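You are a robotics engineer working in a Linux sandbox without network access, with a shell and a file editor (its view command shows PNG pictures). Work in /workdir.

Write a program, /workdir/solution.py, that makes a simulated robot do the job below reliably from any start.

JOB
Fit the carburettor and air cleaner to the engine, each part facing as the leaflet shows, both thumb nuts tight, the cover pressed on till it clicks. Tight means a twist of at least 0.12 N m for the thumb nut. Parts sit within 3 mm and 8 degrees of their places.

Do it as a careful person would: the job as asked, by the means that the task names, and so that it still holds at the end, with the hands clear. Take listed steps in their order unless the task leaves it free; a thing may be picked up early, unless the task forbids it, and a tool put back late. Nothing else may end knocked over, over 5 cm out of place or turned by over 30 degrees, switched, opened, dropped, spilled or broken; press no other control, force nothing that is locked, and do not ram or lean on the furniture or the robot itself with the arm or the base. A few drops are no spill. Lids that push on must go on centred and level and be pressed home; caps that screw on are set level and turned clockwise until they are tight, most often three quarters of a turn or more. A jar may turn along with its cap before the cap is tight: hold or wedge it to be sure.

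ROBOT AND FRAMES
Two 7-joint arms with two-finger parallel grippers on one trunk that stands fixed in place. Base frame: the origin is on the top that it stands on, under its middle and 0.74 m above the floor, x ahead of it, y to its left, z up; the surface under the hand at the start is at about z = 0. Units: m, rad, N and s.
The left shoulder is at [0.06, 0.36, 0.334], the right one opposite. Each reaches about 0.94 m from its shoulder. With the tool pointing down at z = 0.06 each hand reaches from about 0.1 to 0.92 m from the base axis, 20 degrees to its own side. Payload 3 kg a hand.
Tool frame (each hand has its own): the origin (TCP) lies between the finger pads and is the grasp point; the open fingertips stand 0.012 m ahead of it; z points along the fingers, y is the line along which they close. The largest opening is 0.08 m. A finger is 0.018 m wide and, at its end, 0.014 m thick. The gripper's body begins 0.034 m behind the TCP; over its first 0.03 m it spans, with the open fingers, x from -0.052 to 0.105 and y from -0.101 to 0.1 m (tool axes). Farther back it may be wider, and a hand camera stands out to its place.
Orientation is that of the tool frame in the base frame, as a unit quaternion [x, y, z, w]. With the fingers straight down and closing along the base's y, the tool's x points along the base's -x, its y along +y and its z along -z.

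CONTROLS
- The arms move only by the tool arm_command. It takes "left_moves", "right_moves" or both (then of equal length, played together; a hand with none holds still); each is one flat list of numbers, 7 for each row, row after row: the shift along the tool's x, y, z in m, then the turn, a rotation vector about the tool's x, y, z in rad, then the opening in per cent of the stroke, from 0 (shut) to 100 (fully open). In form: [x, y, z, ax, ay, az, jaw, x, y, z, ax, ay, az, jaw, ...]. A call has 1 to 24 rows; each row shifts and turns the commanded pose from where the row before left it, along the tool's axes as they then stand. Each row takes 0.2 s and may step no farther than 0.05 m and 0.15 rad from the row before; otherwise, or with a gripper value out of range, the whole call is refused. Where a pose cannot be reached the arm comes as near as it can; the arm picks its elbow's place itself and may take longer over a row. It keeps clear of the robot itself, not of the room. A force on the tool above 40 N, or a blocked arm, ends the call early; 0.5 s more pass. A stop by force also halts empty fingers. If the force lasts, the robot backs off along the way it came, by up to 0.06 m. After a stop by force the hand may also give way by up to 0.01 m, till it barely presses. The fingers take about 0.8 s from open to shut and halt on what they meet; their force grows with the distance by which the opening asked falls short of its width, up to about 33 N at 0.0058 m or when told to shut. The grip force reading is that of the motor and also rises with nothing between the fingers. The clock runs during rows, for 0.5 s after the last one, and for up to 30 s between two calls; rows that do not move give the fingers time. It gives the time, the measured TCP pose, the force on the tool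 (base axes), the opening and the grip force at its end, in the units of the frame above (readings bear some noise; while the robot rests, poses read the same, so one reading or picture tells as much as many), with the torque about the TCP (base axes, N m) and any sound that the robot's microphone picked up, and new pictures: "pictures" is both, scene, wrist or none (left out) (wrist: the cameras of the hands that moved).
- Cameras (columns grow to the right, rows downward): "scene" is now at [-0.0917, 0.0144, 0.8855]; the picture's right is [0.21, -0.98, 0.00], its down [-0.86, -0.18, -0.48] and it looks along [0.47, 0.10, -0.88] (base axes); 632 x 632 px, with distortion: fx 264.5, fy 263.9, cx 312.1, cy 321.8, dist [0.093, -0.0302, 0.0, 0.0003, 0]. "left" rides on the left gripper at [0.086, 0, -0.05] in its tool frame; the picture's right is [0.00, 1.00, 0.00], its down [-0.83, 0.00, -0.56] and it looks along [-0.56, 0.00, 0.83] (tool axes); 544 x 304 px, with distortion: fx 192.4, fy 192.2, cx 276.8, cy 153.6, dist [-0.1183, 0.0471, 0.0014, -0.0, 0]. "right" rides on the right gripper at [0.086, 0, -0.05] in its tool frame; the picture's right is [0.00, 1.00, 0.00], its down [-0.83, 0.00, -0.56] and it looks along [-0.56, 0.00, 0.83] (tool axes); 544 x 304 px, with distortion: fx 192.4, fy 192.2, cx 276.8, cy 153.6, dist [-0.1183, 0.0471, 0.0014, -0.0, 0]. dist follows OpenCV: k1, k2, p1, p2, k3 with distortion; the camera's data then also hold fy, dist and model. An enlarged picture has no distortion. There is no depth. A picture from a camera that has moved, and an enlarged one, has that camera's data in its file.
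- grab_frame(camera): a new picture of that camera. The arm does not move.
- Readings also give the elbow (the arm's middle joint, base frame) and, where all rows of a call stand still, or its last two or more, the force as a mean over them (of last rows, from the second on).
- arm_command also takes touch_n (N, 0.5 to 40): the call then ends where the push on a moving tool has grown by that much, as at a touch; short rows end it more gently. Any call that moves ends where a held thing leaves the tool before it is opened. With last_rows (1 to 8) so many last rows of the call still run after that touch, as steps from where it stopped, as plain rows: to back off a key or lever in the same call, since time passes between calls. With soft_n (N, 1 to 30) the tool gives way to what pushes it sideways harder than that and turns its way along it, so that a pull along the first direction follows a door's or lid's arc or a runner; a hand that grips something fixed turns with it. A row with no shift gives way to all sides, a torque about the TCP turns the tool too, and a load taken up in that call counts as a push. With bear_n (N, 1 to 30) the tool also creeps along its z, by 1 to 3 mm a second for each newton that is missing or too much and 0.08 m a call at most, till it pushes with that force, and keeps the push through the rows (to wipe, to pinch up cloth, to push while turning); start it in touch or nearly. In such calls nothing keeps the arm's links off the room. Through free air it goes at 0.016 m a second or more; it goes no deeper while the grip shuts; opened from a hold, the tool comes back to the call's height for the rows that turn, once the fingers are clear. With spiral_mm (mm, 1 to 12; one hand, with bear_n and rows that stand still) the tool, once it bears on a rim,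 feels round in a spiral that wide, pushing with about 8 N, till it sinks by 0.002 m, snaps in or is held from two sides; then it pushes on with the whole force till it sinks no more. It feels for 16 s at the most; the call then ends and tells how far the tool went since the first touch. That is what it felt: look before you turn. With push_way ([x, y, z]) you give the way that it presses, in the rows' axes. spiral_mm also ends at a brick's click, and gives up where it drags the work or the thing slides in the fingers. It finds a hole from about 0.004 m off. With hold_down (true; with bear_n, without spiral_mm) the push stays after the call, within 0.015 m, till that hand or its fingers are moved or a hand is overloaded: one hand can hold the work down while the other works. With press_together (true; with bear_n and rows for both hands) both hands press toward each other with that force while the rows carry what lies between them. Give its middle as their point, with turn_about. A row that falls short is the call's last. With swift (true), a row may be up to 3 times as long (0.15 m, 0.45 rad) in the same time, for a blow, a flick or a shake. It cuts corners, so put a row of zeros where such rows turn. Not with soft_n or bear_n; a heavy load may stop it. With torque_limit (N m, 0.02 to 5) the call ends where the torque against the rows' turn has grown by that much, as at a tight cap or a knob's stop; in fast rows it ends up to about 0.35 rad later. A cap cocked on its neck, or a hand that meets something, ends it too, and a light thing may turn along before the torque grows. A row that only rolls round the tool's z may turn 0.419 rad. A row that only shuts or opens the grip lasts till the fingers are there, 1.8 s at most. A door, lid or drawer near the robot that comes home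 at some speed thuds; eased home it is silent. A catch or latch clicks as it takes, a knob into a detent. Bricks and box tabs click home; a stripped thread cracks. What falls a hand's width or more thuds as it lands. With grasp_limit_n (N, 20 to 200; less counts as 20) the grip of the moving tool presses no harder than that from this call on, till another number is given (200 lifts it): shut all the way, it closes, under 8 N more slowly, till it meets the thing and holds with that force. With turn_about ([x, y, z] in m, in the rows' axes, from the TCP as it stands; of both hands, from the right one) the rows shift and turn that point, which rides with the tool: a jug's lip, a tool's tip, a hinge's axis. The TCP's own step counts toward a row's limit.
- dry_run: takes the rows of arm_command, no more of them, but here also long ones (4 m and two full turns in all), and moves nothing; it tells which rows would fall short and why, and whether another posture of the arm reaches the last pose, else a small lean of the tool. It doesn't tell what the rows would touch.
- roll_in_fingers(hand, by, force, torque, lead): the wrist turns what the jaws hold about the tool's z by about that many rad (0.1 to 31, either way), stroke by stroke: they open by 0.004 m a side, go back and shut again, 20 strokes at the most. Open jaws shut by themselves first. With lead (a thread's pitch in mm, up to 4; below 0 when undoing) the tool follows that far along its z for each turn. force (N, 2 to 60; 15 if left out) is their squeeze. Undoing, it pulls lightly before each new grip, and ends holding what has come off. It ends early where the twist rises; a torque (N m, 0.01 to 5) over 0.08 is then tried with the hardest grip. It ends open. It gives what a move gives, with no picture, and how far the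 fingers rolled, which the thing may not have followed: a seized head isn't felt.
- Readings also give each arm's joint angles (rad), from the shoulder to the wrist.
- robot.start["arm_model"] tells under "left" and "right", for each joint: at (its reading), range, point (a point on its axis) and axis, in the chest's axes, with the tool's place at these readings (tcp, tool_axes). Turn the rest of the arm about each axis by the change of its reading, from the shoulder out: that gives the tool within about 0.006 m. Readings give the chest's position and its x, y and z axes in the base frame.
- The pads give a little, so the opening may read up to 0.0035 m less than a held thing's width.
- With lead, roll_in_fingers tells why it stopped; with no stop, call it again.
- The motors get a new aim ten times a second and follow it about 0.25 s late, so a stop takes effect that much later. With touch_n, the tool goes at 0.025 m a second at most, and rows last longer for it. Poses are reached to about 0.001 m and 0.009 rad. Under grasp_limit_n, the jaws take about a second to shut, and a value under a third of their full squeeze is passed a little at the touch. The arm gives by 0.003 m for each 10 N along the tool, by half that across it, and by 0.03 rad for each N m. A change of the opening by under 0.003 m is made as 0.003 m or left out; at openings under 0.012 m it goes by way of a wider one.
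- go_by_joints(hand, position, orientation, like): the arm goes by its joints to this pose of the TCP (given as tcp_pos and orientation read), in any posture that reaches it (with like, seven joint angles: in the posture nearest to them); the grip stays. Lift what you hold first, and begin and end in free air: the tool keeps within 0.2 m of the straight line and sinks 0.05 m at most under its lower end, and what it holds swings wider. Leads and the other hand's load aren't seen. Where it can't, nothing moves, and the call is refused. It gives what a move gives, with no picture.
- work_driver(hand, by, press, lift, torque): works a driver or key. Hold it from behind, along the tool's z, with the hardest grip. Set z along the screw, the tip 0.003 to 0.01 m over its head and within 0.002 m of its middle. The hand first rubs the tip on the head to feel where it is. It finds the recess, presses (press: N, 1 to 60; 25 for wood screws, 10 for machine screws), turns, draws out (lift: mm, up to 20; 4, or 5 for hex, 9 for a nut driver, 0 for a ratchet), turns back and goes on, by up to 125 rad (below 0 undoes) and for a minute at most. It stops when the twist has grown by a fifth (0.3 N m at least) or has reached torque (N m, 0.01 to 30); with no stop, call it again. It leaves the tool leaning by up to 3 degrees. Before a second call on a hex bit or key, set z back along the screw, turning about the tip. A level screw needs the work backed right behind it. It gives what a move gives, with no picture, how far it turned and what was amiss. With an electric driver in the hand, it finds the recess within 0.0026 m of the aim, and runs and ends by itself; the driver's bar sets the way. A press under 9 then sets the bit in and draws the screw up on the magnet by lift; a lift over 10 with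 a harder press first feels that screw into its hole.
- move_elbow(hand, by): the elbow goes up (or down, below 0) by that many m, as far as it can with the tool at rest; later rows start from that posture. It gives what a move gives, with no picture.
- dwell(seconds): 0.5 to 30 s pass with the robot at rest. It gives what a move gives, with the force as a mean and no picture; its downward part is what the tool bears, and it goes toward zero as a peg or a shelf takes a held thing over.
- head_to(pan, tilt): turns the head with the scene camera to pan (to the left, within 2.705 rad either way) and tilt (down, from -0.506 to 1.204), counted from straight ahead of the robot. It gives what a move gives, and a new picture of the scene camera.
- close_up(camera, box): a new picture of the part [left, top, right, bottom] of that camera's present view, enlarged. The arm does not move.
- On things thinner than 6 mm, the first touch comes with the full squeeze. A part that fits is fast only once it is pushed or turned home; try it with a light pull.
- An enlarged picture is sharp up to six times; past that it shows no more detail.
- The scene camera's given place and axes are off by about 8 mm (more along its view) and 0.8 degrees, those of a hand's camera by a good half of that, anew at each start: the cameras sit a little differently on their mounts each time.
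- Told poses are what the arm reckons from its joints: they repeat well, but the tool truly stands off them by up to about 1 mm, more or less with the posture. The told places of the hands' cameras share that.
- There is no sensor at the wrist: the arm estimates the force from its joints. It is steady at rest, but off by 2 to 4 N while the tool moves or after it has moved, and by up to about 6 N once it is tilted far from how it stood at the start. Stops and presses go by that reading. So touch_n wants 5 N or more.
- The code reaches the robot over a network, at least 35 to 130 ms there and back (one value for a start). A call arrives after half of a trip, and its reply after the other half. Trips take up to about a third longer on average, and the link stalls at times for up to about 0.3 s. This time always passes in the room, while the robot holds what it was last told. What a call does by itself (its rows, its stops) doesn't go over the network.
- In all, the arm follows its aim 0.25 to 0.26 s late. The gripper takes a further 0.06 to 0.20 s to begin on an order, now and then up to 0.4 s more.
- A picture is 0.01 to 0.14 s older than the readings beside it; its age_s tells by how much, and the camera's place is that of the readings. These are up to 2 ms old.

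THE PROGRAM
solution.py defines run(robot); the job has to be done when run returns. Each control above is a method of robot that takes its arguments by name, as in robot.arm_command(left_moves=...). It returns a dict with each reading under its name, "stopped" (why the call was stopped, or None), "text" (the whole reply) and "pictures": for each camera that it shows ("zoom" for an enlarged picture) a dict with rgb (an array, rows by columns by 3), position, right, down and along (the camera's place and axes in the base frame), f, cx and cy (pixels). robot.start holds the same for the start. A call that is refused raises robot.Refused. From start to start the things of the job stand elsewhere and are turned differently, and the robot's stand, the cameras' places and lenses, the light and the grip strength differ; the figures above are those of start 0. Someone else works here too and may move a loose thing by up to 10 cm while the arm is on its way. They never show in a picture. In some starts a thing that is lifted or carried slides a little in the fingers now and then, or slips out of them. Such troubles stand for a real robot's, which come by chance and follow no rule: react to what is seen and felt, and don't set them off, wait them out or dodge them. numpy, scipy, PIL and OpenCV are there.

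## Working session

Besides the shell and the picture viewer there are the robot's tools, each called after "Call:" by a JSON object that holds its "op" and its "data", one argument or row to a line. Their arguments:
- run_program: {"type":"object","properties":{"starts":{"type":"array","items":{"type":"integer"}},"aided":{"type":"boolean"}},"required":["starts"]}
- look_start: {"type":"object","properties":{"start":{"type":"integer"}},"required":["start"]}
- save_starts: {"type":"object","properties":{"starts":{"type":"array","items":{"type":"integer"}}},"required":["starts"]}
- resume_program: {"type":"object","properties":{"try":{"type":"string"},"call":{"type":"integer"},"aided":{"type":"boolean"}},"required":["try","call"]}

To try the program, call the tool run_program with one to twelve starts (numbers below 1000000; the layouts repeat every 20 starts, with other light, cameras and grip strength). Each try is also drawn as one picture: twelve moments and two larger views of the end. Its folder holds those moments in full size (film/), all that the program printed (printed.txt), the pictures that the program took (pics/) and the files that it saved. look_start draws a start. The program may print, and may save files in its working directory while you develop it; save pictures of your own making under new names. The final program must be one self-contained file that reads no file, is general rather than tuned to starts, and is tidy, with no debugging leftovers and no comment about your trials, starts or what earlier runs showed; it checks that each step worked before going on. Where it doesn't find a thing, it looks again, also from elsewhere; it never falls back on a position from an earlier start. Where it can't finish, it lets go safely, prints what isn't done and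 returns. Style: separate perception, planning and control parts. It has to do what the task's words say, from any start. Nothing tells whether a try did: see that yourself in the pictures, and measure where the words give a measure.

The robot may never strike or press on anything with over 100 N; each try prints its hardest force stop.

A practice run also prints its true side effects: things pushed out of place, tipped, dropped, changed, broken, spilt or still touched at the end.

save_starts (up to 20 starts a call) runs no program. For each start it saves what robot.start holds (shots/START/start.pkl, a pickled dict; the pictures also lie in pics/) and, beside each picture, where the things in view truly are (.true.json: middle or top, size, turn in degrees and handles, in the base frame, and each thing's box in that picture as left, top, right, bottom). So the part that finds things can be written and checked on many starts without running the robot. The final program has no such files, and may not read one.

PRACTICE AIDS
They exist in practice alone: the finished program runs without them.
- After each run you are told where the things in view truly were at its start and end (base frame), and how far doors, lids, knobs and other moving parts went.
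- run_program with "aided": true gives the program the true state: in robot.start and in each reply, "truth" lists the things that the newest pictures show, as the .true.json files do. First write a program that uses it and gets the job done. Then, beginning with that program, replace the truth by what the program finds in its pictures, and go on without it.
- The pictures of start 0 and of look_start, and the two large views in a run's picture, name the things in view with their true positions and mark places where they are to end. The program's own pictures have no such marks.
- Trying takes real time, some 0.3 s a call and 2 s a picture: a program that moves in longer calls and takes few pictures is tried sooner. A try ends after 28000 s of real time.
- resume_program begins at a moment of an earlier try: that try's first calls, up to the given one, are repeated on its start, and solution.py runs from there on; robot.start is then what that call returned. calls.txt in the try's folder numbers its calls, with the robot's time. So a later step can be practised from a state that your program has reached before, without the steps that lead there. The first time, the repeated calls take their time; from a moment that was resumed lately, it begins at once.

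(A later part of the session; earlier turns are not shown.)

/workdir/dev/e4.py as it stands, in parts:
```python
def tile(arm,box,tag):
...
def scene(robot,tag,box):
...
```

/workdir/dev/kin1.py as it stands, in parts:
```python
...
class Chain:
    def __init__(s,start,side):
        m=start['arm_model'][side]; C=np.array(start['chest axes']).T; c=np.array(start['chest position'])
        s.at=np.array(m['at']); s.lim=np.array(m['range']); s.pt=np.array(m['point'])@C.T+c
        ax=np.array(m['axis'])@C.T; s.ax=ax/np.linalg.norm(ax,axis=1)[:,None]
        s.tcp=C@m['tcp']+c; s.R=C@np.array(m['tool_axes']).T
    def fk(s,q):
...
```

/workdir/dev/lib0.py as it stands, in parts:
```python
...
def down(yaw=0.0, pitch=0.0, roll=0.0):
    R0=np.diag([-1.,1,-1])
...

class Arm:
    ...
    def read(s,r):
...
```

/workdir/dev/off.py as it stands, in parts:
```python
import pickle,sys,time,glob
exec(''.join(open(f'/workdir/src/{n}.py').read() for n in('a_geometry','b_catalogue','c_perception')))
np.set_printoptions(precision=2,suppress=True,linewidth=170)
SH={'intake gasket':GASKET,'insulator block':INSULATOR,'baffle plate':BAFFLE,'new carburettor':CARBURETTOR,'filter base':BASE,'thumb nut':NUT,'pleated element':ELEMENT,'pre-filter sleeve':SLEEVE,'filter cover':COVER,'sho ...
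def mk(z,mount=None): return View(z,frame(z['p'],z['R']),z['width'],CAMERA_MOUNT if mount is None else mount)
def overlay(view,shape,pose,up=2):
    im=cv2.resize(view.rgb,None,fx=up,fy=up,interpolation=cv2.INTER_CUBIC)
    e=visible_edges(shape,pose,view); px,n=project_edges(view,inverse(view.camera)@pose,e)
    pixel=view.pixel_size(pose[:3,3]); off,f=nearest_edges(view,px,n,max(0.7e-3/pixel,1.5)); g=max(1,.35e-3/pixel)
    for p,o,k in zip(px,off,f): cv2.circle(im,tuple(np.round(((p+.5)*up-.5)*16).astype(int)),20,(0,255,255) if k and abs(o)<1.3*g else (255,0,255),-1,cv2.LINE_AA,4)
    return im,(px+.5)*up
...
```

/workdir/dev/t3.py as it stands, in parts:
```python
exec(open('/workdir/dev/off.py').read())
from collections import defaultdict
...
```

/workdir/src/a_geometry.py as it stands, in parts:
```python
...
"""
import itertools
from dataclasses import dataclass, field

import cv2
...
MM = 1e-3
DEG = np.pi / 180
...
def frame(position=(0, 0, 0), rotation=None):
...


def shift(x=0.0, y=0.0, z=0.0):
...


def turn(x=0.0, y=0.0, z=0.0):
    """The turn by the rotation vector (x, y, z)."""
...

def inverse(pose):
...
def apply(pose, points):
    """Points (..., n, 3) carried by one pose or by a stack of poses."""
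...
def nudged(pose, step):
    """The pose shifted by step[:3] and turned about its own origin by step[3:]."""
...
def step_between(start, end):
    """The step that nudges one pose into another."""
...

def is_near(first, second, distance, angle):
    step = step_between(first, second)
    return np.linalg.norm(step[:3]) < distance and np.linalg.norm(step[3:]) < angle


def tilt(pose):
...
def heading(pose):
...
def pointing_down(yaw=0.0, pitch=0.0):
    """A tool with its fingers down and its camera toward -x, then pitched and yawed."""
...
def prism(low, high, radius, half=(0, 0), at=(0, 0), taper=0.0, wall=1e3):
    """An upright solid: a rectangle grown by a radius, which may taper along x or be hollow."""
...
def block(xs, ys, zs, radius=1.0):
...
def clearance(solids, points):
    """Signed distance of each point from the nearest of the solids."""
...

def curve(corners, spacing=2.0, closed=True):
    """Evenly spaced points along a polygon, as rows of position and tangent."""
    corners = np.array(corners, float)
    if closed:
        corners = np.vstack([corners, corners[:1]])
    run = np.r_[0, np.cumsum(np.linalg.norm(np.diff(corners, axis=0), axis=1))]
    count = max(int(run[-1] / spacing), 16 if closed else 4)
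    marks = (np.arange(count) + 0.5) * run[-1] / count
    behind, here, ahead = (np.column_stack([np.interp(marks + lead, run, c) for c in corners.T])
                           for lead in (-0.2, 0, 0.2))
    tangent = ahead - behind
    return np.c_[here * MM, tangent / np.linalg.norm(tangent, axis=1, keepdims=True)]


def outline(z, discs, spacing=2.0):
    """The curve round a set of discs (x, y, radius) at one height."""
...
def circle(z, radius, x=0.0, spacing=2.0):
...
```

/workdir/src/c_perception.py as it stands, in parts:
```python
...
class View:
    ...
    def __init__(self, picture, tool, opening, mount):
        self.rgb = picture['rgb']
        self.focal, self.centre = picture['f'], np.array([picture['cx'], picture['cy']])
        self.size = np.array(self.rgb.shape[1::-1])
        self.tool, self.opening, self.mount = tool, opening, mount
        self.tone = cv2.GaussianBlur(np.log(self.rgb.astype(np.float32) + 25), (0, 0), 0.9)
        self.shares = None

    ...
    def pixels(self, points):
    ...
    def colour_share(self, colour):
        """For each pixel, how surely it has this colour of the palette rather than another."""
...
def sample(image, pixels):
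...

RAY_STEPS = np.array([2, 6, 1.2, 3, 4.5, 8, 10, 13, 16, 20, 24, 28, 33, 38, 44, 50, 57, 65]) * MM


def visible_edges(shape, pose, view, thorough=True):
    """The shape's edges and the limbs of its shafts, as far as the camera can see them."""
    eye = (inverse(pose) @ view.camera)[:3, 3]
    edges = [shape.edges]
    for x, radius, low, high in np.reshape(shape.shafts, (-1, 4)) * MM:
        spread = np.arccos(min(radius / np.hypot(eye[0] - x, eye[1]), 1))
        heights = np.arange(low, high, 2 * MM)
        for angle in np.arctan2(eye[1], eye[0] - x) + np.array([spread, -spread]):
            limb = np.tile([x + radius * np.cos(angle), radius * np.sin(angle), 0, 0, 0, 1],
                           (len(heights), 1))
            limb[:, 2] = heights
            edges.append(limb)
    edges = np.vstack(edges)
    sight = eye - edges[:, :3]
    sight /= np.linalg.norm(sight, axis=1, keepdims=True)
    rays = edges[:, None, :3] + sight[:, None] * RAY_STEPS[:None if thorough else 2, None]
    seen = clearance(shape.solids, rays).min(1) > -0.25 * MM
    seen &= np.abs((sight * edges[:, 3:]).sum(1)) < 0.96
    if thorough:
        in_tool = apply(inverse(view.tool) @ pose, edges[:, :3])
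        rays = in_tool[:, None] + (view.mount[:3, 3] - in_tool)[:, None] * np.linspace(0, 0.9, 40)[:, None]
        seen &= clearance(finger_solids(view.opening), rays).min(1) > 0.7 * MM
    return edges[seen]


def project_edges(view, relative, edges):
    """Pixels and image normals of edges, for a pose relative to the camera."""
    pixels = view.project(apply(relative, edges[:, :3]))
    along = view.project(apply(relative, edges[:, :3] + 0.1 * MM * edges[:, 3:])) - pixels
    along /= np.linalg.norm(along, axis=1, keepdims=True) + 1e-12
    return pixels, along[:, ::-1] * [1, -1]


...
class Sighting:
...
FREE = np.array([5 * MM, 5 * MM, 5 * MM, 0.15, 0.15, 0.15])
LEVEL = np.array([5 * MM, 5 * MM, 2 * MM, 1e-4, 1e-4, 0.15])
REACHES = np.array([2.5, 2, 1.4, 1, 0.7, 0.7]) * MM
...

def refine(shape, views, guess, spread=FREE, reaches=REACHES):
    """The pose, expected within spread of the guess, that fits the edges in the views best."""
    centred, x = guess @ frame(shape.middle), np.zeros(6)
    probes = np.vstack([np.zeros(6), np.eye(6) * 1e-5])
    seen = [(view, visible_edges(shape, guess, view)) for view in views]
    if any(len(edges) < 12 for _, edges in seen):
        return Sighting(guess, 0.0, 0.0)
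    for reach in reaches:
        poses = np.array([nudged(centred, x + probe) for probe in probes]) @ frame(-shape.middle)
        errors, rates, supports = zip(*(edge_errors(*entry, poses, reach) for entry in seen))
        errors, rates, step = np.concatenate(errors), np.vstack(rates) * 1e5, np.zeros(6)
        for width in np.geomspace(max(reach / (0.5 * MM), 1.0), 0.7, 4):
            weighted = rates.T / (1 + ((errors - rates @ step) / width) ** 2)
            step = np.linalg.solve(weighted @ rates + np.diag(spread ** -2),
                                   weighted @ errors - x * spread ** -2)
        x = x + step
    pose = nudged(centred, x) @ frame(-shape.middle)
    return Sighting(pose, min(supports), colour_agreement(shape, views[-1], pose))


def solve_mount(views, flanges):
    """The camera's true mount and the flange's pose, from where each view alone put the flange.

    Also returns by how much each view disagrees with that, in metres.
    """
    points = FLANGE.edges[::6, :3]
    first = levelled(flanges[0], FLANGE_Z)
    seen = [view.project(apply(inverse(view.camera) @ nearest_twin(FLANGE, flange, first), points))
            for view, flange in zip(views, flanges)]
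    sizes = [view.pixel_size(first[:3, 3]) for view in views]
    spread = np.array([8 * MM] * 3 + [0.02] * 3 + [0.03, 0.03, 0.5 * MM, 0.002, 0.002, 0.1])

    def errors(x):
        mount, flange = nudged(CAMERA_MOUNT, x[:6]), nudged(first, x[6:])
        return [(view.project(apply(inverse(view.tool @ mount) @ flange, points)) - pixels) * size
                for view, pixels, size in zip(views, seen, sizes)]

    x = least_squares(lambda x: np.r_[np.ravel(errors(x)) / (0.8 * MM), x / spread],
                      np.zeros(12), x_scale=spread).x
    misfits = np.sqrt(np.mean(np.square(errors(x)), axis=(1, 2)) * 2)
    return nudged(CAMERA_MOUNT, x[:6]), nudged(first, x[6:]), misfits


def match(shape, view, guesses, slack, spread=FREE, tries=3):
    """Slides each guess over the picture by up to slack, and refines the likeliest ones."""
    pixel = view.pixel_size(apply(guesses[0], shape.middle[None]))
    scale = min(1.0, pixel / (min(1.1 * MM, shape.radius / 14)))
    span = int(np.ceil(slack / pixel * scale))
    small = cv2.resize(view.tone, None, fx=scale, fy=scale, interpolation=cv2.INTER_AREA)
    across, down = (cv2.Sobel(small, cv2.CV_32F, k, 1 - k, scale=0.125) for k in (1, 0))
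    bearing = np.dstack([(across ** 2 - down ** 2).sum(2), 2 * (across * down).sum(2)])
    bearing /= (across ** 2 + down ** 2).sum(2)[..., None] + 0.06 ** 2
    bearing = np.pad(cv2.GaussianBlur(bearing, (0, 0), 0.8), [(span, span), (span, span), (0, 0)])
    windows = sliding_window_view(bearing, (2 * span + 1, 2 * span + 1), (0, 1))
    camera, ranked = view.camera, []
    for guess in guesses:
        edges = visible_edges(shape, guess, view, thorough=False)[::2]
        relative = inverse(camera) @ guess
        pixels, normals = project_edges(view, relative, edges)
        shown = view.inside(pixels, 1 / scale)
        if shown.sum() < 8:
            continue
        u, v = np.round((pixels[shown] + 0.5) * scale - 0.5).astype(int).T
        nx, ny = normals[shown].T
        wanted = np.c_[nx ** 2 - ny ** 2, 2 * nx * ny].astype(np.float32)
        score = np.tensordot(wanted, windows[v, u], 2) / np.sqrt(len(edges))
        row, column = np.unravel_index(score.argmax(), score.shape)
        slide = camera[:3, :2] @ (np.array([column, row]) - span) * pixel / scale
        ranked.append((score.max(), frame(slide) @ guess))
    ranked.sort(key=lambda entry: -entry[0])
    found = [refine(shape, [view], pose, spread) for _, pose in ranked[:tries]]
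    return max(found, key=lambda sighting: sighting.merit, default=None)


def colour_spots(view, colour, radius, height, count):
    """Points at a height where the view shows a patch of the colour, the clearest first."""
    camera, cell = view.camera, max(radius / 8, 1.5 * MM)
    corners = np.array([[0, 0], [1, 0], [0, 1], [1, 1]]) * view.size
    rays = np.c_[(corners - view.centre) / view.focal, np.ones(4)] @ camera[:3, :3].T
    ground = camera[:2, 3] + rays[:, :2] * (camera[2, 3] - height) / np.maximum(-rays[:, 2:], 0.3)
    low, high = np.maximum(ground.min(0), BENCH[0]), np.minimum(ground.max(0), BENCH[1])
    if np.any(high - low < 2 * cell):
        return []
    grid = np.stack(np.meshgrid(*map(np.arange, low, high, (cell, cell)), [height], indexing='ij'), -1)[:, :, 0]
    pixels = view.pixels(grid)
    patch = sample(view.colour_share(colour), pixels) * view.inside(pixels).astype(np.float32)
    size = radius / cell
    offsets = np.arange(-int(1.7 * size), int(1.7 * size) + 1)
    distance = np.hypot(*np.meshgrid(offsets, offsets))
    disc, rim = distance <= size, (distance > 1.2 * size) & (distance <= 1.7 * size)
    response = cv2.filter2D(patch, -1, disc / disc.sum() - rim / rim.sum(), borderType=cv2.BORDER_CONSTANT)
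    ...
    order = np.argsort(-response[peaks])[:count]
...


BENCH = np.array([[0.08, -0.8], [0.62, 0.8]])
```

```bash
cd /workdir && python3 - <<'E'
import re
p='src/a_geometry.py'; s=open(p).read()
s=s.replace('''def curve(corners''','''def box_surface(xs, ys, zs, spacing):
    """Points all over the faces of a box."""
    ticks = [np.linspace(*ends, int(np.ceil(np.ptp(ends) / spacing)) + 1) for ends in (xs, ys, zs)]
    grid = np.stack(np.meshgrid(*ticks, indexing='ij'), -1)
    on_face = np.ones(grid.shape[:3], bool)
    on_face[1:-1, 1:-1, 1:-1] = False
    return grid[on_face] * MM


def curve(corners''')
s=s.replace('''def is_near(''','''def between(start, end, share):
    return nudged(start, share * step_between(start, end))


def is_near(''')
s=s.replace("import itertools\nfrom dataclasses import dataclass, field\n","from dataclasses import dataclass, field, replace\nfrom functools import lru_cache\n")
open(p,'w').write(s)
E
cat > src/b_catalogue.py <<'E'


# =============================================================================
# Catalogue: the kit, the leaflet's steps, the bench and the hand
# =============================================================================

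STUD_X = 22.0               # the studs stand this far either side of the bore
STUD_HEIGHT = 71.5          # above the flange
FLANGE_Z = 0.098            # height of the engine's flange, m
BOARD_Z = 0.010             # height of the kit board's top, m
THREAD_PITCH = 1.0 * MM


@dataclass(frozen=True)
class Grip:
    """Where the pads meet a part, in the part's frame."""
    point: tuple            # midway between the pads, mm
    angle: float            # of the closing line from the part's y axis, degrees
    width: float            # mm
    bite: float = 5.0       # how far the fingertips go past the point, mm
    margin: float = 8.0     # gap on each side while the fingers come down, mm
    cost: float = 0.0

    @property
    def opening(self):
        return min((self.width + 2 * self.margin) * MM, STROKE)

    @property
    def release(self):
        return (self.width + 2 * min(self.margin, 4)) * MM


@dataclass(eq=False)
class Shape:
    """A part in its own frame: origin under its middle, z up, x along the studs."""
    name: str
    colours: list           # colours of the palette, each with points whose image shows it
    height: float
    edges: list             # crisp curves
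    solids: list
    shafts: list = field(default_factory=list)      # upright cylinders: x, radius, low, high
    fold: int = 0           # symmetry about z; 0 for a round part
    grips: list = field(default_factory=list)
    pitches: tuple = (0, 12, -12, 22, 32, 42)       # of the hand about the closing line, degrees
    rests: tuple = ()       # the other ways up in which it can lie
    two_sided: bool = False
    squeeze: float = 20.0   # limit of the grip force, N

    def __post_init__(self):
        self.edges = np.vstack(self.edges)
        self.height *= MM
        self.middle = np.array([0, 0, self.height / 2])
        self.radius = np.hypot(*self.edges[:, :2].T).max()


def twins(shape, count=8, flipped=False):
    """The motions that leave the shape as it is; flipped includes turning it over."""
    count = shape.fold or count
    turns = [turn(z=2 * np.pi * k / count) for k in range(count)]
    if flipped and shape.two_sided:
        turns += [shift(z=shape.height) @ UPSIDE_DOWN @ twin for twin in turns]
    return turns


def nearest_twin(shape, pose, wanted):
    """Of the poses that look the same, the one that is turned most like the wanted one."""
    return max((pose @ twin for twin in twins(shape, 180, flipped=True)),
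               key=lambda twin: np.sum(twin[:3, :3] * wanted[:3, :3]))


def lozenge(z, inset=0.0):
    return outline(z, [(0, 0, 19 - inset), (STUD_X, 0, 9 - inset), (-STUD_X, 0, 9 - inset)])


def lozenge_solid(low, high):
    return prism(low, high, 19, (STUD_X, 0), taper=10 / STUD_X)


def plate(z, xs, ys, radius):
    return outline(z, [(x - np.sign(x) * radius, y - np.sign(y) * radius, radius)
                       for x in xs for y in ys])


def holes(z, bore, stud):
    return [circle(z, bore), circle(z, stud, STUD_X), circle(z, stud, -STUD_X)]


def ring_of_points(z, radius, x=0.0, y=0.0):
    return circle(z, radius, spacing=1e3)[:, :3] + np.array([x, y, 0]) * MM


ON_SIDE, UPSIDE_DOWN = turn(x=np.pi / 2), turn(x=np.pi)
STUDS = (STUD_X, -STUD_X)

# The engine's frame lies on its flange: x toward the spark plug, y away from the crankshaft.
ENGINE = Shape(
    'engine', [('steel', ring_of_points(0, 14))], 0, fold=2,
    edges=[lozenge(0, 0.15), circle(-0.6, 8.8), *(circle(STUD_HEIGHT, 1.7, x) for x in STUDS)],
    shafts=[(x, 3, 3, STUD_HEIGHT - 1.5) for x in STUDS],
    solids=[lozenge_solid(-10, 0), *(prism(0, STUD_HEIGHT - 1.3, 3, at=(x, 0)) for x in STUDS)])
ENGINE_BODY = [
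    *(prism(0, STUD_HEIGHT, 3, at=(x, 0)) for x in STUDS), lozenge_solid(-10, 0),
    block((-40, 60), (-35, 35), (-88, -10)),        # cylinder
    block((-108, -35), (-42, 42), (-88, -6)),       # crankcase
    block((-80, -60), (-65, 0), (-55, -31)),        # crankshaft
    block((60, 103), (-10, 10), (-55, -30)),        # spark plug
    block((-95, 90), (-65, 65), (-88, -78))]        # stand
BARE_STAND = np.vstack([ring_of_points(-78, 3, 76, y) for y in (-28, 28)])
BENCH = [
    block((-900, 900), (-400, 500), (-200, -98)),   # table
    block((-410, 410), (-150, 150), (-200, -88)),   # kit board
    *(block((-300, 300), (170 + 36 * k, 400), (-200, -48 + 54 * k)) for k in range(5))]  # leaflet

GASKET = Shape(
    'gasket', [('mint', ring_of_points(1.5, 14))], 1.5, fold=2, two_sided=True,
    edges=[lozenge(1.5), *holes(1.5, 9, 3.5)],
    solids=[lozenge_solid(0, 1.5)],
    grips=[Grip((0, 0, 0.75), 0, 38)], pitches=(0, 12, 22))

INSULATOR = Shape(
    'insulator block', [('brown', ring_of_points(8, 14))], 16, fold=2, two_sided=True, squeeze=200,
    edges=[lozenge(15.7), lozenge(0.3), *holes(16, 9.6, 4.1), *holes(0, 9.6, 4.1)],
    solids=[lozenge_solid(0, 16)],
    grips=[Grip((0, 0, 10), 0, 38), Grip((0, 0, 10), 27, 38, cost=0.1),
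           Grip((0, 0, 10), -27, 38, cost=0.1), Grip((0, 0, 10), 90, 62, cost=0.3)],
    pitches=(0, 12, -12, 22, 32, 42, 52))

BAFFLE = Shape(
    'baffle plate', [('steel', ring_of_points(1.5, 15))], 1.5, fold=1,
    edges=[plate(1.5, (-34, 34), (-29.5, 27), 5), *holes(1.5, 9, 3.5),
           curve([(-28.5, 27.5, 2), (-28.5, 27.5, 24), (28.5, 27.5, 24), (28.5, 27.5, 2)], closed=False)],
    solids=[block((-34, 34), (-29.5, 27), (0, 1.5), 5), block((-28.5, 28.5), (26.5, 29), (0, 23.5))],
    grips=[Grip((0, 0, 0.75), 90, 68)], pitches=(0, 12, -12, 22, -22, 32, -32))

CARBURETTOR = Shape(
    'carburettor', [('steel', ring_of_points(34, 13)), ('red', ring_of_points(21, 2, y=-28))], 34,
    fold=1, squeeze=200,
    edges=[plate(34, (-28.9, 28.9), (-15.9, 15.9), 5.4), *holes(34, 9.6, 4.2)],
    solids=[block((-29, 29), (-16, 16), (0, 34), 5.4), block((-19, 19), (-21, 19.5), (4, 30)),
            prism(9, 25, 8, at=(0, -26)), block((-38, 34), (-10, 10), (4, 22))],
    grips=[Grip((0, 0, 29), 90, 58)])

BASE = Shape(
    'filter base', [('black', ring_of_points(4, 45))], 14, fold=2, squeeze=200,
    edges=[*holes(4, 9, 3.5), circle(8, 33, spacing=4), circle(8, 35.5, spacing=4),
           circle(14, 55, spacing=5), circle(14, 57.6, spacing=5), circle(2, 61, spacing=5)],
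    solids=[prism(0, 4, 60.5), prism(0, 8.3, 35.5, wall=2.5), prism(0, 14, 57.6, wall=2.6)],
    grips=[Grip((0, 0, 7), angle, 71, bite=1.8, margin=2.5) for angle in (90, 45, 0, -45)],
    pitches=(0,))

NUT = Shape(
    'thumb nut', [('brass', ring_of_points(8.5, 5.5))], 17, rests=(ON_SIDE,), two_sided=True,
    squeeze=200,
    edges=[circle(16.7, 7.9, spacing=1.3), circle(17, 4.1), circle(0.3, 7.9, spacing=1.3), circle(0, 4.1)],
    shafts=[(0, 8, 1, 16)], solids=[prism(0, 17, 7.9)],
    grips=[Grip((0, 0, 12), 0, 16, margin=6)], pitches=(0, 12, -12, 22, 32, 42, -50, -60))

ELEMENT = Shape(
    'filter element', [('orange', ring_of_points(32, 41))], 32, two_sided=True,
    edges=[circle(z, radius, spacing=4) for z in (0, 32) for radius in (36, 46)],
    solids=[prism(0, 32, 46, wall=10)],
    grips=[Grip((0, 41, 26), 0, 10, margin=6)], pitches=(0, 12, -12, 22, 32))

SLEEVE = Shape(
    'pre-filter sleeve', [('yellow', ring_of_points(28, 50))], 30, two_sided=True,
    edges=[circle(z, radius, spacing=4) for z in (0.5, 29.5) for radius in (47, 53.5)],
    solids=[prism(0, 30, 53.5, wall=6.5)],
    grips=[Grip((0, 50.2, 26), 0, 6.5, bite=4, margin=6)], pitches=(0, 12, -12, 22, 32))

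COVER = Shape(
    'filter cover', [('purple', ring_of_points(38, 35))], 56, squeeze=200,
    edges=[circle(0, 61, spacing=4), circle(36.5, 61, spacing=4), circle(56, 16.5), circle(42, 17.5)],
    shafts=[(0, 61, 2, 34), (0, 17.5, 43, 55)],
    solids=[prism(0, 36.5, 61), prism(0, 41, 40), prism(0, 54.5, 17.5)],
    grips=[Grip((0, 0, 50), 0, 35)], pitches=(0, 12, 22, 32))


@dataclass(frozen=True)
class Step:
    """A step of the leaflet. Levels are those of a part's underside above the flange."""
    shape: Shape
    level: float            # when it is seated
    guided: float           # from here down it can no longer miss its place
    guide: Shape = ENGINE   # what it is lined up with
    x: float = 0.0

    @property
    def seat(self):
        return shift(self.x * MM, 0, self.level * MM)


LEAFLET = [
    Step(GASKET, 0, 62),
    Step(INSULATOR, 1.5, 58),
    Step(BAFFLE, 17.5, 62),
    Step(GASKET, 19, 62),
    Step(CARBURETTOR, 20.5, 55),
    Step(BASE, 54.5, 63),
    Step(NUT, 58.5, 67.5, x=STUD_X),
    Step(NUT, 58.5, 67.5, x=-STUD_X),
    Step(ELEMENT, 58.5, 61, BASE),
    Step(SLEEVE, 58.5, 80, ELEMENT),
    Step(COVER, 56.5, 66, BASE),
]

# Typical colours of everything on the bench, as red, green and blue.
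PALETTE = {
    'wood': (153, 136, 98), 'mat': (77, 101, 80), 'blue': (50, 64, 82), 'mint': (91, 155, 108),
    'brown': (89, 47, 32), 'steel': (180, 184, 173), 'black': (45, 44, 41), 'brass': (184, 142, 39),
    'orange': (207, 83, 45), 'yellow': (208, 190, 48), 'purple': (104, 66, 86), 'red': (205, 50, 42),
}

# The hand, in its tool frame.
CAMERA_MOUNT = frame((0.0862, 0, -0.0505), (turn(y=-34.16 * DEG) @ turn(z=np.pi / 2))[:3, :3])
FINGERTIP = 0.012
STROKE = 0.08
HAND_BOXES = [                                      # x, y, z and the spacing of points on them
    ((-17, 17), (-48, 48), (-59, -34), 4),          # between the fingers
    ((-19, 19), (-102, 102), (-59, -34), 13),
    ((-22, 22), (-102, 102), (-110, -59), 11),
    ((-52, -22), (-35, 35), (-85, -43), 12),        # connector
    ((22, 75), (-15, 15), (-83, -60), 15),          # camera bracket
    ((75, 108), (-15, 15), (-83, -47), 12),         # camera
    ((-50, 50), (-50, 90), (-230, -110), 25)]       # wrist


def finger_boxes(opening):
    inner = opening / MM / 2
    steps = ((14, (-6, 12)), (20, (-16, -6)), (26, (-34, -16)))
    return [((-9, 9), (side * inner, side * (inner + thick)), zs)
            for side in (1, -1) for thick, zs in steps]


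@lru_cache(maxsize=None)
def hand_points(opening):
    fingers = [box_surface(*box, 4.5) for box in finger_boxes(opening)]
    fingers[3::3] = fingers[3::3]
    palm = box_surface(*HAND_BOXES[0])
    rest = np.vstack([box_surface(*box) for box in HAND_BOXES[1:]])
    return np.vstack([*fingers, palm, rest[(np.abs(rest[:, 1]) > 48 * MM) | (rest[:, 2] < -59 * MM)
                                           | (np.abs(rest[:, 0]) > 20 * MM)]])
E
python3 - <<'E'
p='/workdir/src/b_catalogue.py'; s=open(p).read()
s=s.replace('''    ((-19, 19), (-102, 102), (-59, -34), 13),
''','''    ((-19, 19), (48, 102), (-59, -34), 13), ((-19, 19), (-102, -48), (-59, -34), 13),
''')
s=s[:s.index('@lru_cache')]+'''@lru_cache(maxsize=None)
def hand_points(opening):
    return np.vstack([*(box_surface(*box, 4.5) for box in finger_boxes(opening)),
                      *(box_surface(*box) for box in HAND_BOXES)])
'''
open(p,'w').write(s)

p='/workdir/src/c_perception.py'; s=open(p).read()
s=s.replace('FLANGE.','ENGINE.').replace('(FLANGE,','(ENGINE,')
s=s.replace('''        self.tool, self.opening, self.mount = tool, opening, mount
''','''        self.tool, self.mount = tool, mount
        self.fingers = ([block(*box) for box in finger_boxes(opening)], tool)
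''')
s=s.replace('''def visible_edges(shape, pose, view, thorough=True):
    """The shape's edges and the limbs of its shafts, as far as the camera can see them."""''','''def visible_edges(shape, pose, view, screens=(), thorough=True):
    """The shape's edges and the limbs of its shafts, as far as the camera can see them.

    Screens are other bodies that may hide it, each as its solids and its pose.
    """''')
a=s.index("    if thorough:\n        in_tool"); b=s.index("def project_edges")
s=s[:a]+'''    edges = edges[seen]
    if thorough:
        rays = edges[:, None, :3] + (eye - edges[:, None, :3]) * SCREEN_STEPS[:, None]
        for solids, place in (view.fingers, *screens):
            clear = clearance(solids, apply(inverse(place) @ pose, rays)).min(1) > 0.7 * MM
            edges, rays = edges[clear], rays[clear]
    return edges


'''+s[b:]
s=s.replace('''65]) * MM
''','''65]) * MM
SCREEN_STEPS = np.linspace(0.12, 0.9, 45) ** 2
''')
s=s.replace("def refine(shape, views, guess, spread=FREE, reaches=REACHES):","def refine(shape, views, guess, spread=FREE, screens=()):")
s=s.replace("visible_edges(shape, guess, view)) for view in views]","visible_edges(shape, guess, view, screens)) for view in views]")
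s=s.replace("for reach in reaches:","for reach in REACHES:")
s=s.replace("def match(shape, view, guesses, slack, spread=FREE, tries=3):","def match(shape, view, guesses, slack, spread=FREE, screens=(), tries=3):")
s=s.replace("edges = visible_edges(shape, guess, view, thorough=False)[::2]","edges = visible_edges(shape, guess, view, screens, thorough=len(guesses) < 10)[::2]")
s=s.replace("found = [refine(shape, [view], pose, spread) for _, pose in ranked[:tries]]\n    return max(found, key=lambda sighting: sighting.merit, default=None)",
"found = [refine(shape, [view], pose, spread, screens) for _, pose in ranked[:tries]]\n    return max(found, key=lambda sighting: sighting.merit, default=Sighting(guesses[0], 0.0, 0.0))")
s=s.replace("BENCH[0]","WORK_AREA[0]").replace("BENCH[1]","WORK_AREA[1]")
s=s[:s.index("\n\nBENCH = np")]
s=s.replace("def colour_spots(","WORK_AREA = np.array([[0.11, -0.8], [0.6, 0.8]])\n\n\ndef colour_spots(")
s+='''

def postures(shape, middle):
    """The ways in which the shape may lie with its middle at a point."""
    yaws = np.arange(0, 2 * np.pi / shape.fold, 12 * DEG) if shape.fold else [0.0]
    leans = [np.eye(4)]
    if shape.height > 10 * MM and shape.radius > 20 * MM:
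        angles = (0.25, 0.5) if shape is INSULATOR else () if shape.fold else (0.15,)
        leans += [turn(angle * np.cos(way), angle * np.sin(way))
                  for angle in angles for way in np.arange(8) * np.pi / 4]
    turns = [lean @ turn(z=yaw) for lean in leans for yaw in yaws]
    turns += [turn(z=yaw) @ rest for rest in shape.rests for yaw in np.arange(0, np.pi, 15 * DEG)]
    return [frame(middle) @ turned @ frame(-shape.middle) for turned in turns]


def settle(shape, views, sighting, screens=()):
    """Tries the sighting level and facing the other way, and keeps what fits best."""
    if shape.fold == 1:
        other = refine(shape, views, sighting.pose @ turn(z=np.pi), screens=screens)
        sighting = max(sighting, other, key=lambda entry: entry.merit)
    if tilt(sighting.pose) < 6 * DEG:
        middle = apply(sighting.pose, shape.middle[None])[0]
        flat = frame(middle) @ turn(z=heading(sighting.pose)) @ frame(-shape.middle)
        flat = refine(shape, views, flat, LEVEL, screens)
        if flat.support > sighting.support - 0.03:
            return flat
    return sighting


def identify(shape, view, middle, slack, screens=()):
    """Looks for the shape, lying any way, near a point."""
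    sighting = match(shape, view, postures(shape, middle), slack, screens=screens, tries=4)
    return settle(shape, [view], sighting, screens)


def track(shape, view, pose, slack, screens=()):
    """Looks for the shape near a pose, and failing that lying any way around there."""
    sighting = settle(shape, [view], match(shape, view, [pose], slack, screens=screens), screens)
    if sighting.support < 0.85:
        other = identify(shape, view, apply(pose, shape.middle[None])[0], 2 * slack, screens)
        sighting = max(sighting, other, key=lambda entry: entry.merit)
    return replace(sighting, pose=nearest_twin(shape, sighting.pose, pose))


def face_engine(view, flange):
    """The flange's pose with x toward the spark plug, where the stand lies bare."""
    poses = [flange @ twin for twin in twins(ENGINE)]
    return max(poses, key=lambda pose: sample(view.colour_share('blue'),
                                              view.pixels(apply(pose, BARE_STAND))).mean())
'''
open(p,'w').write(s)
p='/workdir/dev/off.py'; s=open(p).read()
s=s.replace("for n in('a_geometry','b_catalogue','c_perception')","for n in('a_geometry','b_catalogue','c_perception','d_planning')").replace("FLANGE}","ENGINE}")
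s=s.replace("def overlay(view,shape,pose,up=2):","def overlay(view,shape,pose,up=2,screens=()):").replace("visible_edges(shape,pose,view);","visible_edges(shape,pose,view,screens);")
open(p,'w').write(s)
E
cat > src/d_planning.py <<'E'


# =============================================================================
# Planning
# =============================================================================

SIDES = {'left': 1, 'right': -1}
CRUISE = 0.30               # height at which the tool travels
HOVER, NEAR = 0.08, 0.025   # the stops on the way down to a grasp
ENTRY, GATE = 0.006, 0.06   # heights of a held part above what it is put on


class Chain:
    """The kinematics of one arm."""

    def __init__(self, start, side):
        model = start['arm_model'][side]
        chest = frame(start['chest position'], np.array(start['chest axes']).T)
        axes = np.array(model['axis']) @ chest[:3, :3].T
        self.axes = axes / np.linalg.norm(axes, axis=1, keepdims=True)
        self.points = apply(chest, np.array(model['point']))
        self.rest = np.array(model['at'])
        self.low, self.high = np.array(model['range']).T
        self.tool = chest @ frame(model['tcp'], np.array(model['tool_axes']).T)
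        self.shoulder = self.points[0]
        self.roll_sense = np.sign(self.axes[6] @ self.tool[:3, 2])

    def forward(self, joints):
        """Tool poses and Jacobians for rows of joint angles."""
        pose, points, axes = np.tile(np.eye(4), (len(joints), 1, 1)), [], []
        for point, axis, angles in zip(self.points, self.axes, (joints - self.rest).T):
            points.append(pose[:, :3, :3] @ point + pose[:, :3, 3])
            axes.append(pose[:, :3, :3] @ axis)
            cross = np.zeros((4, 4))
            cross[:3] = np.c_[np.cross(np.eye(3), axis), np.cross(point, axis)]
            angles = angles[:, None, None]
            pose = pose @ (np.eye(4) + np.sin(angles) * cross + (1 - np.cos(angles)) * (cross @ cross))
        pose, points, axes = pose @ self.tool, np.stack(points, 1), np.stack(axes, 1)
        jacobian = np.concatenate([np.cross(axes, pose[:, None, :3, 3] - points), 0.3 * axes], 2)
        return pose, jacobian.transpose(0, 2, 1)

    def solve(self, targets, joints, rounds):
        """Joint angles near the given ones that reach the targets, and the errors that remain."""
        low, high = self.low + 0.05, self.high - 0.05
        for _ in range(rounds):
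            poses, jacobian = self.forward(joints)
            twist = Rotation.from_matrix(targets[:, :3, :3] @ poses[:, :3, :3].transpose(0, 2, 1))
            error = np.c_[targets[:, :3, 3] - poses[:, :3, 3], 0.3 * twist.as_rotvec()]
            for _ in range(2):
                flipped = jacobian.transpose(0, 2, 1)
                step = (flipped @ np.linalg.solve(jacobian @ flipped + 1e-4 * np.eye(6), error[..., None]))[..., 0]
                stuck = ((joints <= low) & (step < 0)) | ((joints >= high) & (step > 0))
                jacobian = jacobian * ~stuck[:, None]
            step *= 0.4 / np.maximum(np.abs(step).max(1, keepdims=True), 0.4)
            joints = np.clip(joints + step, low, high)
        return joints, np.linalg.norm(error, axis=1)

    def strain(self, joints):
        """How awkward postures are: near the joints' stops, or with elbow or wrist turned out."""
        room = np.minimum(joints - self.low, self.high - joints)
        return (np.exp(-room / 0.15).sum(1) + 0.15 * joints[:, 2] ** 2 + 0.15 * joints[:, 4] ** 2
                + 0.03 * (joints[:, 6] - (self.low[6] + self.high[6]) / 2) ** 2)

    def follow(self, routes, wrists=(0.0,)):
        """For routes of poses (n, stops, 4, 4): the strain of following each, infinite where
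        the arm cannot, and its joint angles at the last stop."""
        reach = routes[:, 0, :2, 3] - self.shoulder[:2]
        bearing = np.arctan2(reach[:, 1], reach[:, 0]) * self.axes[0, 2]
        seeds = np.array([(0, 0.1, 0, 2.4, wrist, 0.6 if wrist == 0 else 0, roll)
                          for wrist in wrists for roll in (-2.6, -0.8, 1.0)])
        joints = np.tile(seeds, (len(routes), 1))
        joints[:, 0] = np.repeat(bearing, len(seeds))
        strain = np.zeros(len(joints))
        for k, targets in enumerate(np.repeat(routes, len(seeds), 0).transpose(1, 0, 2, 3)):
            alive = np.isfinite(strain)
            if alive.any():
                joints[alive], error = self.solve(targets[alive], joints[alive], 8 if k else 22)
                strain[alive] = np.where(error < 0.5 * MM,
                                         np.maximum(strain[alive], self.strain(joints[alive])), np.inf)
        best = strain.reshape(len(routes), -1).argmin(1) + np.arange(len(routes)) * len(seeds)
        return strain[best], joints[best]

    def posture(self, pose):
        strain, joints = self.follow(pose[None, None])
        return joints[0] if np.isfinite(strain[0]) else None


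@dataclass(eq=False)
class Part:
    shape: Shape
    pose: np.ndarray = None         # None while it is not known where the part is
    step: Step = None               # set once it is on the engine

    @property
    def body(self):
        return self.shape.solids, self.pose

    @property
    def middle(self):
        return apply(self.pose, self.shape.middle[None])[0]


class Scene:
    """What is known of the bench."""

    def __init__(self):
        self.engine = self.bench = None
        self.parts = [Part(step.shape) for step in LEAFLET]

    def stack(self, without=None):
        return [part for part in self.parts if part.step and part is not without]

    def loose(self, without=None):
        return [part for part in self.parts
                if part.pose is not None and not part.step and part is not without]

    def move_engine(self, engine):
        for part in self.stack():
            part.pose = engine @ inverse(self.engine) @ part.pose
        self.engine = engine

    def top(self, without=None):
        """The height of the engine with what is on it."""
        return max([self.engine[2, 3] + STUD_HEIGHT * MM]
                   + [part.pose[2, 3] + part.shape.height for part in self.stack(without)])

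    def bodies(self, without=None):
        return [(BENCH, self.bench), (ENGINE_BODY, self.engine),
                *(part.body for part in self.stack(without) + self.loose(without))]

    def guide(self, step):
        """The pose of what the step's part is lined up with."""
        if step.guide is ENGINE:
            return self.engine
        return next(part.pose for part in self.stack() if part.shape is step.guide)

    def seat(self, step):
        """Where the step's part belongs."""
        guide = self.guide(step)
        return shift(*(guide[:2, 3] - self.engine[:2, 3])) @ self.engine @ step.seat

    def free_spots(self, part):
        """Places on the board with the most room to set the part down."""
        spots = apply(self.bench, np.array([(x, y, 0) for x in np.arange(-340, 341, 40)
                                            for y in np.arange(-80, 81, 40)]) * MM)
        spots[:, 2] = BOARD_Z + 0.02
        room = np.min([clearance(solids, apply(inverse(pose), spots))
                       for solids, pose in self.bodies(part)[1:]], 0)
        spots = spots[np.argsort(-room)[:6]]
        return [shift(x, y, BOARD_Z) @ turn(z=yaw) for x, y, _ in spots
                for yaw in np.arange(4) * np.pi / 2]


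def least_clearance(bodies, points, enough=0.02):
    """The least distance of the points from the bodies, as far as it is under enough."""
    for solids, pose in bodies:
        local = apply(inverse(pose), points)
        for solid in solids:
            low, high, radius, half_x, half_y, at_x, at_y = solid[:7]
            close = local[(local[:, 2] < high + enough) & (np.abs(local[:, 0] - at_x) < half_x + radius + enough)
                          & (np.abs(local[:, 1] - at_y) < half_y + radius + enough)]
            if len(close):
                enough = min(enough, clearance([solid], close).min())
            if enough < 0:
                return enough
    return enough


@dataclass
class Fetch:
    """A way to pick a part up."""
    side: str
    grip: Grip
    hold: np.ndarray        # the tool's pose in the part's frame
    cost: float
    gate: np.ndarray = None         # where the way down begins
    joints: np.ndarray = None       # the arm's posture there


@dataclass
class Delivery:
    """A way to bring a held part to a goal."""
    goal: np.ndarray        # the part's pose
    drop: float             # how far above the goal the hand has to let go
    gate: np.ndarray
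    joints: np.ndarray
    cost: float


class Planner:
    def __init__(self, start, scene):
        self.scene = scene
        self.chains = {side: Chain(start, side) for side in SIDES}
        self.columns = [([prism(-340, 100, 80)], frame(chain.shoulder)) for chain in self.chains.values()]

    def holds(self, part):
        """Every grip of the part in which the hand comes from above, with its cost."""
        shape = part.shape
        for twin in twins(shape, 12, flipped=True):
            for grip in shape.grips:
                centred = grip.point[1] == 0 and shape.fold != 1
                for angle in [grip.angle] if centred else [grip.angle, grip.angle + 180]:
                    for pitch in shape.pitches:
                        hold = (twin @ frame(np.array(grip.point) * MM)
                                @ pointing_down(angle * DEG, pitch * DEG) @ shift(z=grip.bite * MM - FINGERTIP))
                        if tilt(part.pose @ hold) > 128 * DEG:
                            yield grip, hold, grip.cost + (pitch / 40) ** 2 + abs(pitch) / 100

    def way_up(self, side, grasp):
        """The poses from a grasp up to the height of travel, away from the arm's own column."""
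        hover = grasp @ shift(z=-HOVER)
        shoulder = self.chains[side].shoulder[:2]
        reach = hover[:2, 3] - shoulder
        reach *= max(1, 0.33 / np.linalg.norm(reach))
        gate = frame((*(shoulder + reach), max(CRUISE, hover[2, 3])), grasp[:3, :3])
        return [grasp, grasp @ shift(z=-NEAR), hover, between(hover, gate, 0.33), between(hover, gate, 0.67), gate]

    def fetches(self, part):
        """The ways to pick the part up, the best first."""
        others = self.scene.bodies(part) + self.columns
        clear = []
        for grip, hold, cost in self.holds(part):
            points = hand_points(grip.opening)
            for lift in (0, 2 * MM, 4 * MM)[:1 if tilt(part.pose) < 5 * DEG and grip.bite < 4 else 3]:
                grasp = shift(z=lift) @ part.pose @ hold
                room = least_clearance(others, apply(grasp, points), 8 * MM)
                if room > 1 * MM and least_clearance([part.body], apply(grasp, points), MM) > 0.4 * MM:
                    clear.append((grip, grasp, cost + 60 * (8 * MM - room) + 100 * lift))
                    break
        for wrists in ((0.0,), (2.5, -2.5)) if clear else ():
            fetches = []
            for side, chain in self.chains.items():
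                routes = np.array([self.way_up(side, grasp) for _, grasp, _ in clear])
                far = abs(part.pose[1, 3] - chain.shoulder[1])
                for (grip, grasp, cost), route, strain, joints in zip(clear, routes, *chain.follow(routes, wrists)):
                    if np.isfinite(strain):
                        hold = inverse(part.pose) @ grasp
                        fetches.append((Fetch(side, grip, hold, cost + strain + 2 * far, route[-1], joints), route))
            for fetch, route in sorted(fetches, key=lambda entry: entry[0].cost):
                points = hand_points(fetch.grip.opening)
                if all(least_clearance(others, apply(pose, points), margin) >= margin
                       for pose, margin in zip(route[1:], np.array([2, 10, 15, 15, 15]) * MM)):
                    yield fetch

    def lookout(self, part, hold, goal, guide):
        """A pose above the goal from which the camera sees past the held part to the guide."""
        tool = shift(z=self.scene.top(part) + GATE - goal[2, 3]) @ goal @ hold
        if guide is None:
            return tool
        eye = (tool @ CAMERA_MOUNT)[:3, 3]
        back = np.r_[tool[:2, 0] / np.linalg.norm(tool[:2, 0]), 0]
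        sight = apply(tool @ inverse(hold), part.shape.edges[:, :3]) - eye
        shadow = eye + sight * ((self.scene.top(part) - eye[2]) / np.minimum(sight[:, 2:], -0.02))
        overlap = ((shadow - goal[:3, 3]) @ back).max() + guide.radius
        return frame(-back * np.clip(overlap, 0, 0.1)) @ tool

    def delivery(self, side, part, grip, hold, goals, max_drop, guide=None):
        """The best way to bring the part, held like this, to one of the goals; or None."""
        bodies = self.scene.bodies(part) + self.columns
        tools = [goal @ hold for goal in goals]
        gates = [self.lookout(part, hold, goal, guide) for goal in goals]
        strains, joints = self.chains[side].follow(np.array(
            [(tool, between(tool, gate, 0.5), gate) for tool, gate in zip(tools, gates)]))
        points = np.vstack([hand_points(grip.width * MM)[::2], hand_points(grip.release)])
        best = None
        for k in np.argsort(strains):
            if strains[k] >= (best.cost if best else np.inf):
                break
            drop = 0.0
            while drop <= max_drop:
                room = least_clearance(bodies, apply(shift(z=drop) @ tools[k], points), MM)
                if room >= 0.7 * MM:
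                    break
                drop += max(MM - room, MM)
            cost = strains[k] + 15 * drop
            if drop <= max_drop and (best is None or cost < best.cost):
                best = Delivery(goals[k], drop, gates[k], joints[k], cost)
        return best

    def transfers(self, part, goals, max_drop, guide=None):
        """Pairs of a fetch and a delivery that bring the part to one of the goals, good ones first."""
        found = []
        for fetch in self.fetches(part):
            while found and (len(found) > 3 or found[0][0] <= fetch.cost):
                yield found.pop(0)[1:]
            upright = np.eye(4) if fetch.hold[2, 2] < 0 else twins(part.shape, 1, True)[-1]
            delivery = self.delivery(fetch.side, part, fetch.grip, fetch.hold,
                                     [goal @ upright for goal in goals], max_drop, guide)
            if delivery:
                found.append((fetch.cost + delivery.cost, fetch, delivery))
                found.sort(key=lambda entry: entry[0])
        yield from (entry[1:] for entry in found)

    def viewpoint(self, side, target, distance, yaw=0.0, pitch=0.35, angle=25 * DEG):
        """A tool pose whose camera sees the target at this distance and angle from the fingers.

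        The yaw counts from the direction in which the arm reaches out.
        """
        reach = target[:2] - self.chains[side].shoulder[:2]
        turned = pointing_down(np.arctan2(reach[1], reach[0]) + yaw, pitch)
        sight = CAMERA_MOUNT[:3, 3] + distance * np.array([-np.sin(angle), 0, np.cos(angle)])
        return frame(target - turned[:3, :3] @ sight) @ turned
E
cat > dev/t4.py <<'E'
exec(open('/workdir/dev/off.py').read())
L=pickle.load(open('dev/layouts.pkl','rb'))
def scene_of(n):
    T=L[n]; y0=[t for t in T if t['name']=='filter base'][0]['centre'][1]+.195; y0=round(y0*20)/20
    sc=Scene(); sc.engine=sc.bench=shift(.375,y0,.098)@turn(z=-np.pi/2)
    for name,sh in SH.items():
        ts=[t for t in T if t['name']==name]
        for part,t in zip([p for p in sc.parts if p.shape is sh],ts):
            c=np.array(t['centre'])
            if sh is BAFFLE: c[2]=.02
            lean=turn(y=-t['tilt']*DEG) if c[0]<.4 else turn(y=t['tilt']*DEG)
            if sh in(COVER,ELEMENT) and abs(c[1]-y0)>.37 and .25<c[0]<.5: lean=turn(x=t['tilt']*DEG)
            part.pose=frame(c)@lean@turn(z=t['yaw']*DEG)@frame(-sh.middle)
    return sc
if __name__=='__main__':
  for n in map(int,sys.argv[1:]):
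    sc=scene_of(n); pl=Planner(pickle.load(open(f'shots/{n}/start.pkl','rb')),sc); print('layout',n)
    for step,part in zip(LEAFLET,sc.parts):
        if part.pose is None: print('  missing',step.shape.name); part.pose=sc.seat(step); part.step=step; continue
        t0=time.time(); seat=sc.seat(step)
        r=next(pl.transfers(part,[seat@t for t in twins(step.shape)],(step.guided-step.level)*MM,step.guide),None)
        if r:
            f,d=r; g=part.pose@f.hold
            print('  %-17s %.1fs %-5s ang %3d relpitch %3.0f tilt %2.0f cost %.2f+%.2f drop %2.0f back %3.0f'%(step.shape.name,time.time()-t0,f.side,f.grip.angle,180-tilt(f.hold)/DEG,180-tilt(g)/DEG,f.cost,d.cost,d.drop*1000,np.linalg.norm((d.gate-d.goal@f.hold)[:2,3])*1000),f.joints.round(1))
        else: print('  %-17s %.1fs NONE'%(step.shape.name,time.time()-t0))
        part.pose=seat; part.step=step
E
python3 dev/t4.py 0 1 19
```

```text
layout 0
  gasket            0.1s right ang   0 relpitch   0 tilt  0 cost 1.56+0.33 drop 22 back   2 [ 1.3  0.6 -0.1  1.3  0.   1.2 -0.3]
  insulator block   0.2s left  ang  90 relpitch  52 tilt 26 cost 4.38+0.05 drop  0 back  59 [ 1.5  0.7 -2.1  2.4  0.5  1.6 -0.7]
  baffle plate      0.1s left  ang  90 relpitch  12 tilt 12 cost 1.27+0.33 drop 13 back  24 [-0.6 -0.5  0.1  2.7 -0.1  1.2 -0.5]
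  gasket            0.3s left  ang   0 relpitch   0 tilt  0 cost 1.07+0.62 drop 28 back   2 [ 0.7 -0.8 -0.5  2.8 -0.4  1.1 -1.1]
  carburettor       0.2s left  ang  90 relpitch   0 tilt  0 cost 0.28+0.25 drop  0 back   0 [-0.1 -0.4 -0.   2.6 -0.   1.  -2.1]
  filter base       0.1s right ang   0 relpitch   0 tilt  0 cost 0.82+0.00 drop  0 back  68 [ 0.7 -0.1  0.   2.3  0.   1.  -0.9]
  thumb nut         0.2s NONE
  thumb nut         0.3s right ang   0 relpitch   0 tilt  0 cost 0.92+0.00 drop  0 back   0 [ 1.2 -0.4  0.   2.6  0.   1.  -1. ]
  filter element    0.5s right ang   0 relpitch   0 tilt  0 cost 0.28+0.00 drop  0 back  78 [ 0.2 -0.3  0.   2.4  0.   1.  -0.9]
  pre-filter sleeve 0.6s right ang   0 relpitch   0 tilt  0 cost 0.70+0.17 drop 11 back  76 [ 0.9 -0.3  0.   2.5  0.   1.  -1.2]
  filter cover      0.3s left  ang   0 relpitch   0 tilt  7 cost 1.16+0.16 drop  0 back 100 [ 1.3  0.2 -0.   2.  -0.1  1.  -0.8]
layout 1
  gasket            0.2s right ang   0 relpitch   0 tilt  0 cost 1.36+0.34 drop 22 back   2 [ 1.2  0.3 -0.1  1.8  0.   1.1 -0.4]
  insulator block   0.3s right ang  27 relpitch  32 tilt 18 cost 3.35+0.42 drop 25 back  51 [1.3 1.  0.  0.6 0.3 1.5 1.5]
  baffle plate      0.2s left  ang  90 relpitch  22 tilt 22 cost 1.42+0.24 drop 11 back  39 [-0.2 -0.4  0.1  2.5 -0.   1.4 -0.2]
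  gasket            0.1s left  ang   0 relpitch   0 tilt  0 cost 0.92+0.47 drop 28 back   2 [ 0.4 -0.6  0.   2.8  0.   1.  -1.2]
  carburettor       0.1s left  ang  90 relpitch   0 tilt  0 cost 0.22+0.13 drop  0 back   0 [ 0.1 -0.4  0.   2.6  0.   1.  -1.1]
  filter base       0.1s right ang   0 relpitch   0 tilt  0 cost 0.66+0.01 drop  0 back  68 [ 0.5 -0.3  0.   2.5  0.   1.  -1.1]
  thumb nut         0.3s left  ang   0 relpitch  12 tilt 12 cost 0.57+0.02 drop  0 back   0 [ 0.  -0.5 -0.   2.6 -0.   1.2  0.1]
  thumb nut         0.3s right ang   0 relpitch   0 tilt  0 cost 0.94+0.01 drop  0 back   0 [ 1.3 -0.3 -0.   2.4 -0.   1.  -0.7]
  filter element    0.3s right ang   0 relpitch   0 tilt  0 cost 0.14+0.01 drop  0 back  78 [ 0.1 -0.1  0.   2.3  0.   1.  -0.9]
  pre-filter sleeve 0.6s right ang   0 relpitch   0 tilt  0 cost 0.71+0.17 drop 11 back  76 [ 0.7 -0.5  0.   2.7  0.   1.  -1.4]
  filter cover      0.3s left  ang   0 relpitch   0 tilt  0 cost 1.34+0.04 drop  0 back 100 [ 1.3  0.5 -0.   1.4  0.   1.2 -0.7]
layout 19
  gasket            0.2s left  ang   0 relpitch   0 tilt  0 cost 0.96+0.33 drop 22 back   2 [ 1.  -0.4 -0.   2.6 -0.   1.  -0.6]
  insulator block   0.4s right ang   0 relpitch   0 tilt  0 cost 1.18+0.37 drop 11 back  12 [ 1.1 -0.   0.1  2.2  0.   1.  -1.4]
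  baffle plate      0.2s left  ang  90 relpitch  12 tilt 12 cost 1.32+0.28 drop 13 back  24 [ 0.5 -0.5 -0.1  2.7  0.1  1.2  0.5]
  gasket            0.1s left  ang   0 relpitch   0 tilt  0 cost 0.89+0.42 drop 28 back   2 [ 0.8 -0.2 -0.   2.4 -0.   1.  -0.7]
  carburettor       0.1s left  ang  90 relpitch   0 tilt  0 cost 0.47+0.10 drop  0 back   0 [ 0.5 -0.3 -0.   2.5 -0.   1.  -0.6]
  filter base       0.2s right ang -45 relpitch   0 tilt  0 cost 0.40+0.20 drop  0 back  68 [ 0.  -0.5 -0.   2.6 -0.   1.  -0.7]
  thumb nut         0.3s left  ang   0 relpitch   0 tilt  0 cost 1.01+0.00 drop  0 back   0 [ 1.2 -0.1  0.1  2.3  0.   1.   0.5]
  missing thumb nut
  filter element    0.4s right ang   0 relpitch   0 tilt 10 cost 0.38+0.09 drop  0 back  78 [-0.4  0.1  0.   2.  -0.1  1.2 -1. ]
  pre-filter sleeve 0.5s right ang   0 relpitch  22 tilt 22 cost 1.02+0.25 drop 14 back  97 [-0.1 -0.4  0.1  2.6 -0.1  1.4 -0.4]
  filter cover      0.3s right ang   0 relpitch  12 tilt 17 cost 0.86+0.07 drop  0 back 100 [-0.7 -0.5 -0.   2.6  0.   1.3 -0.3]
```

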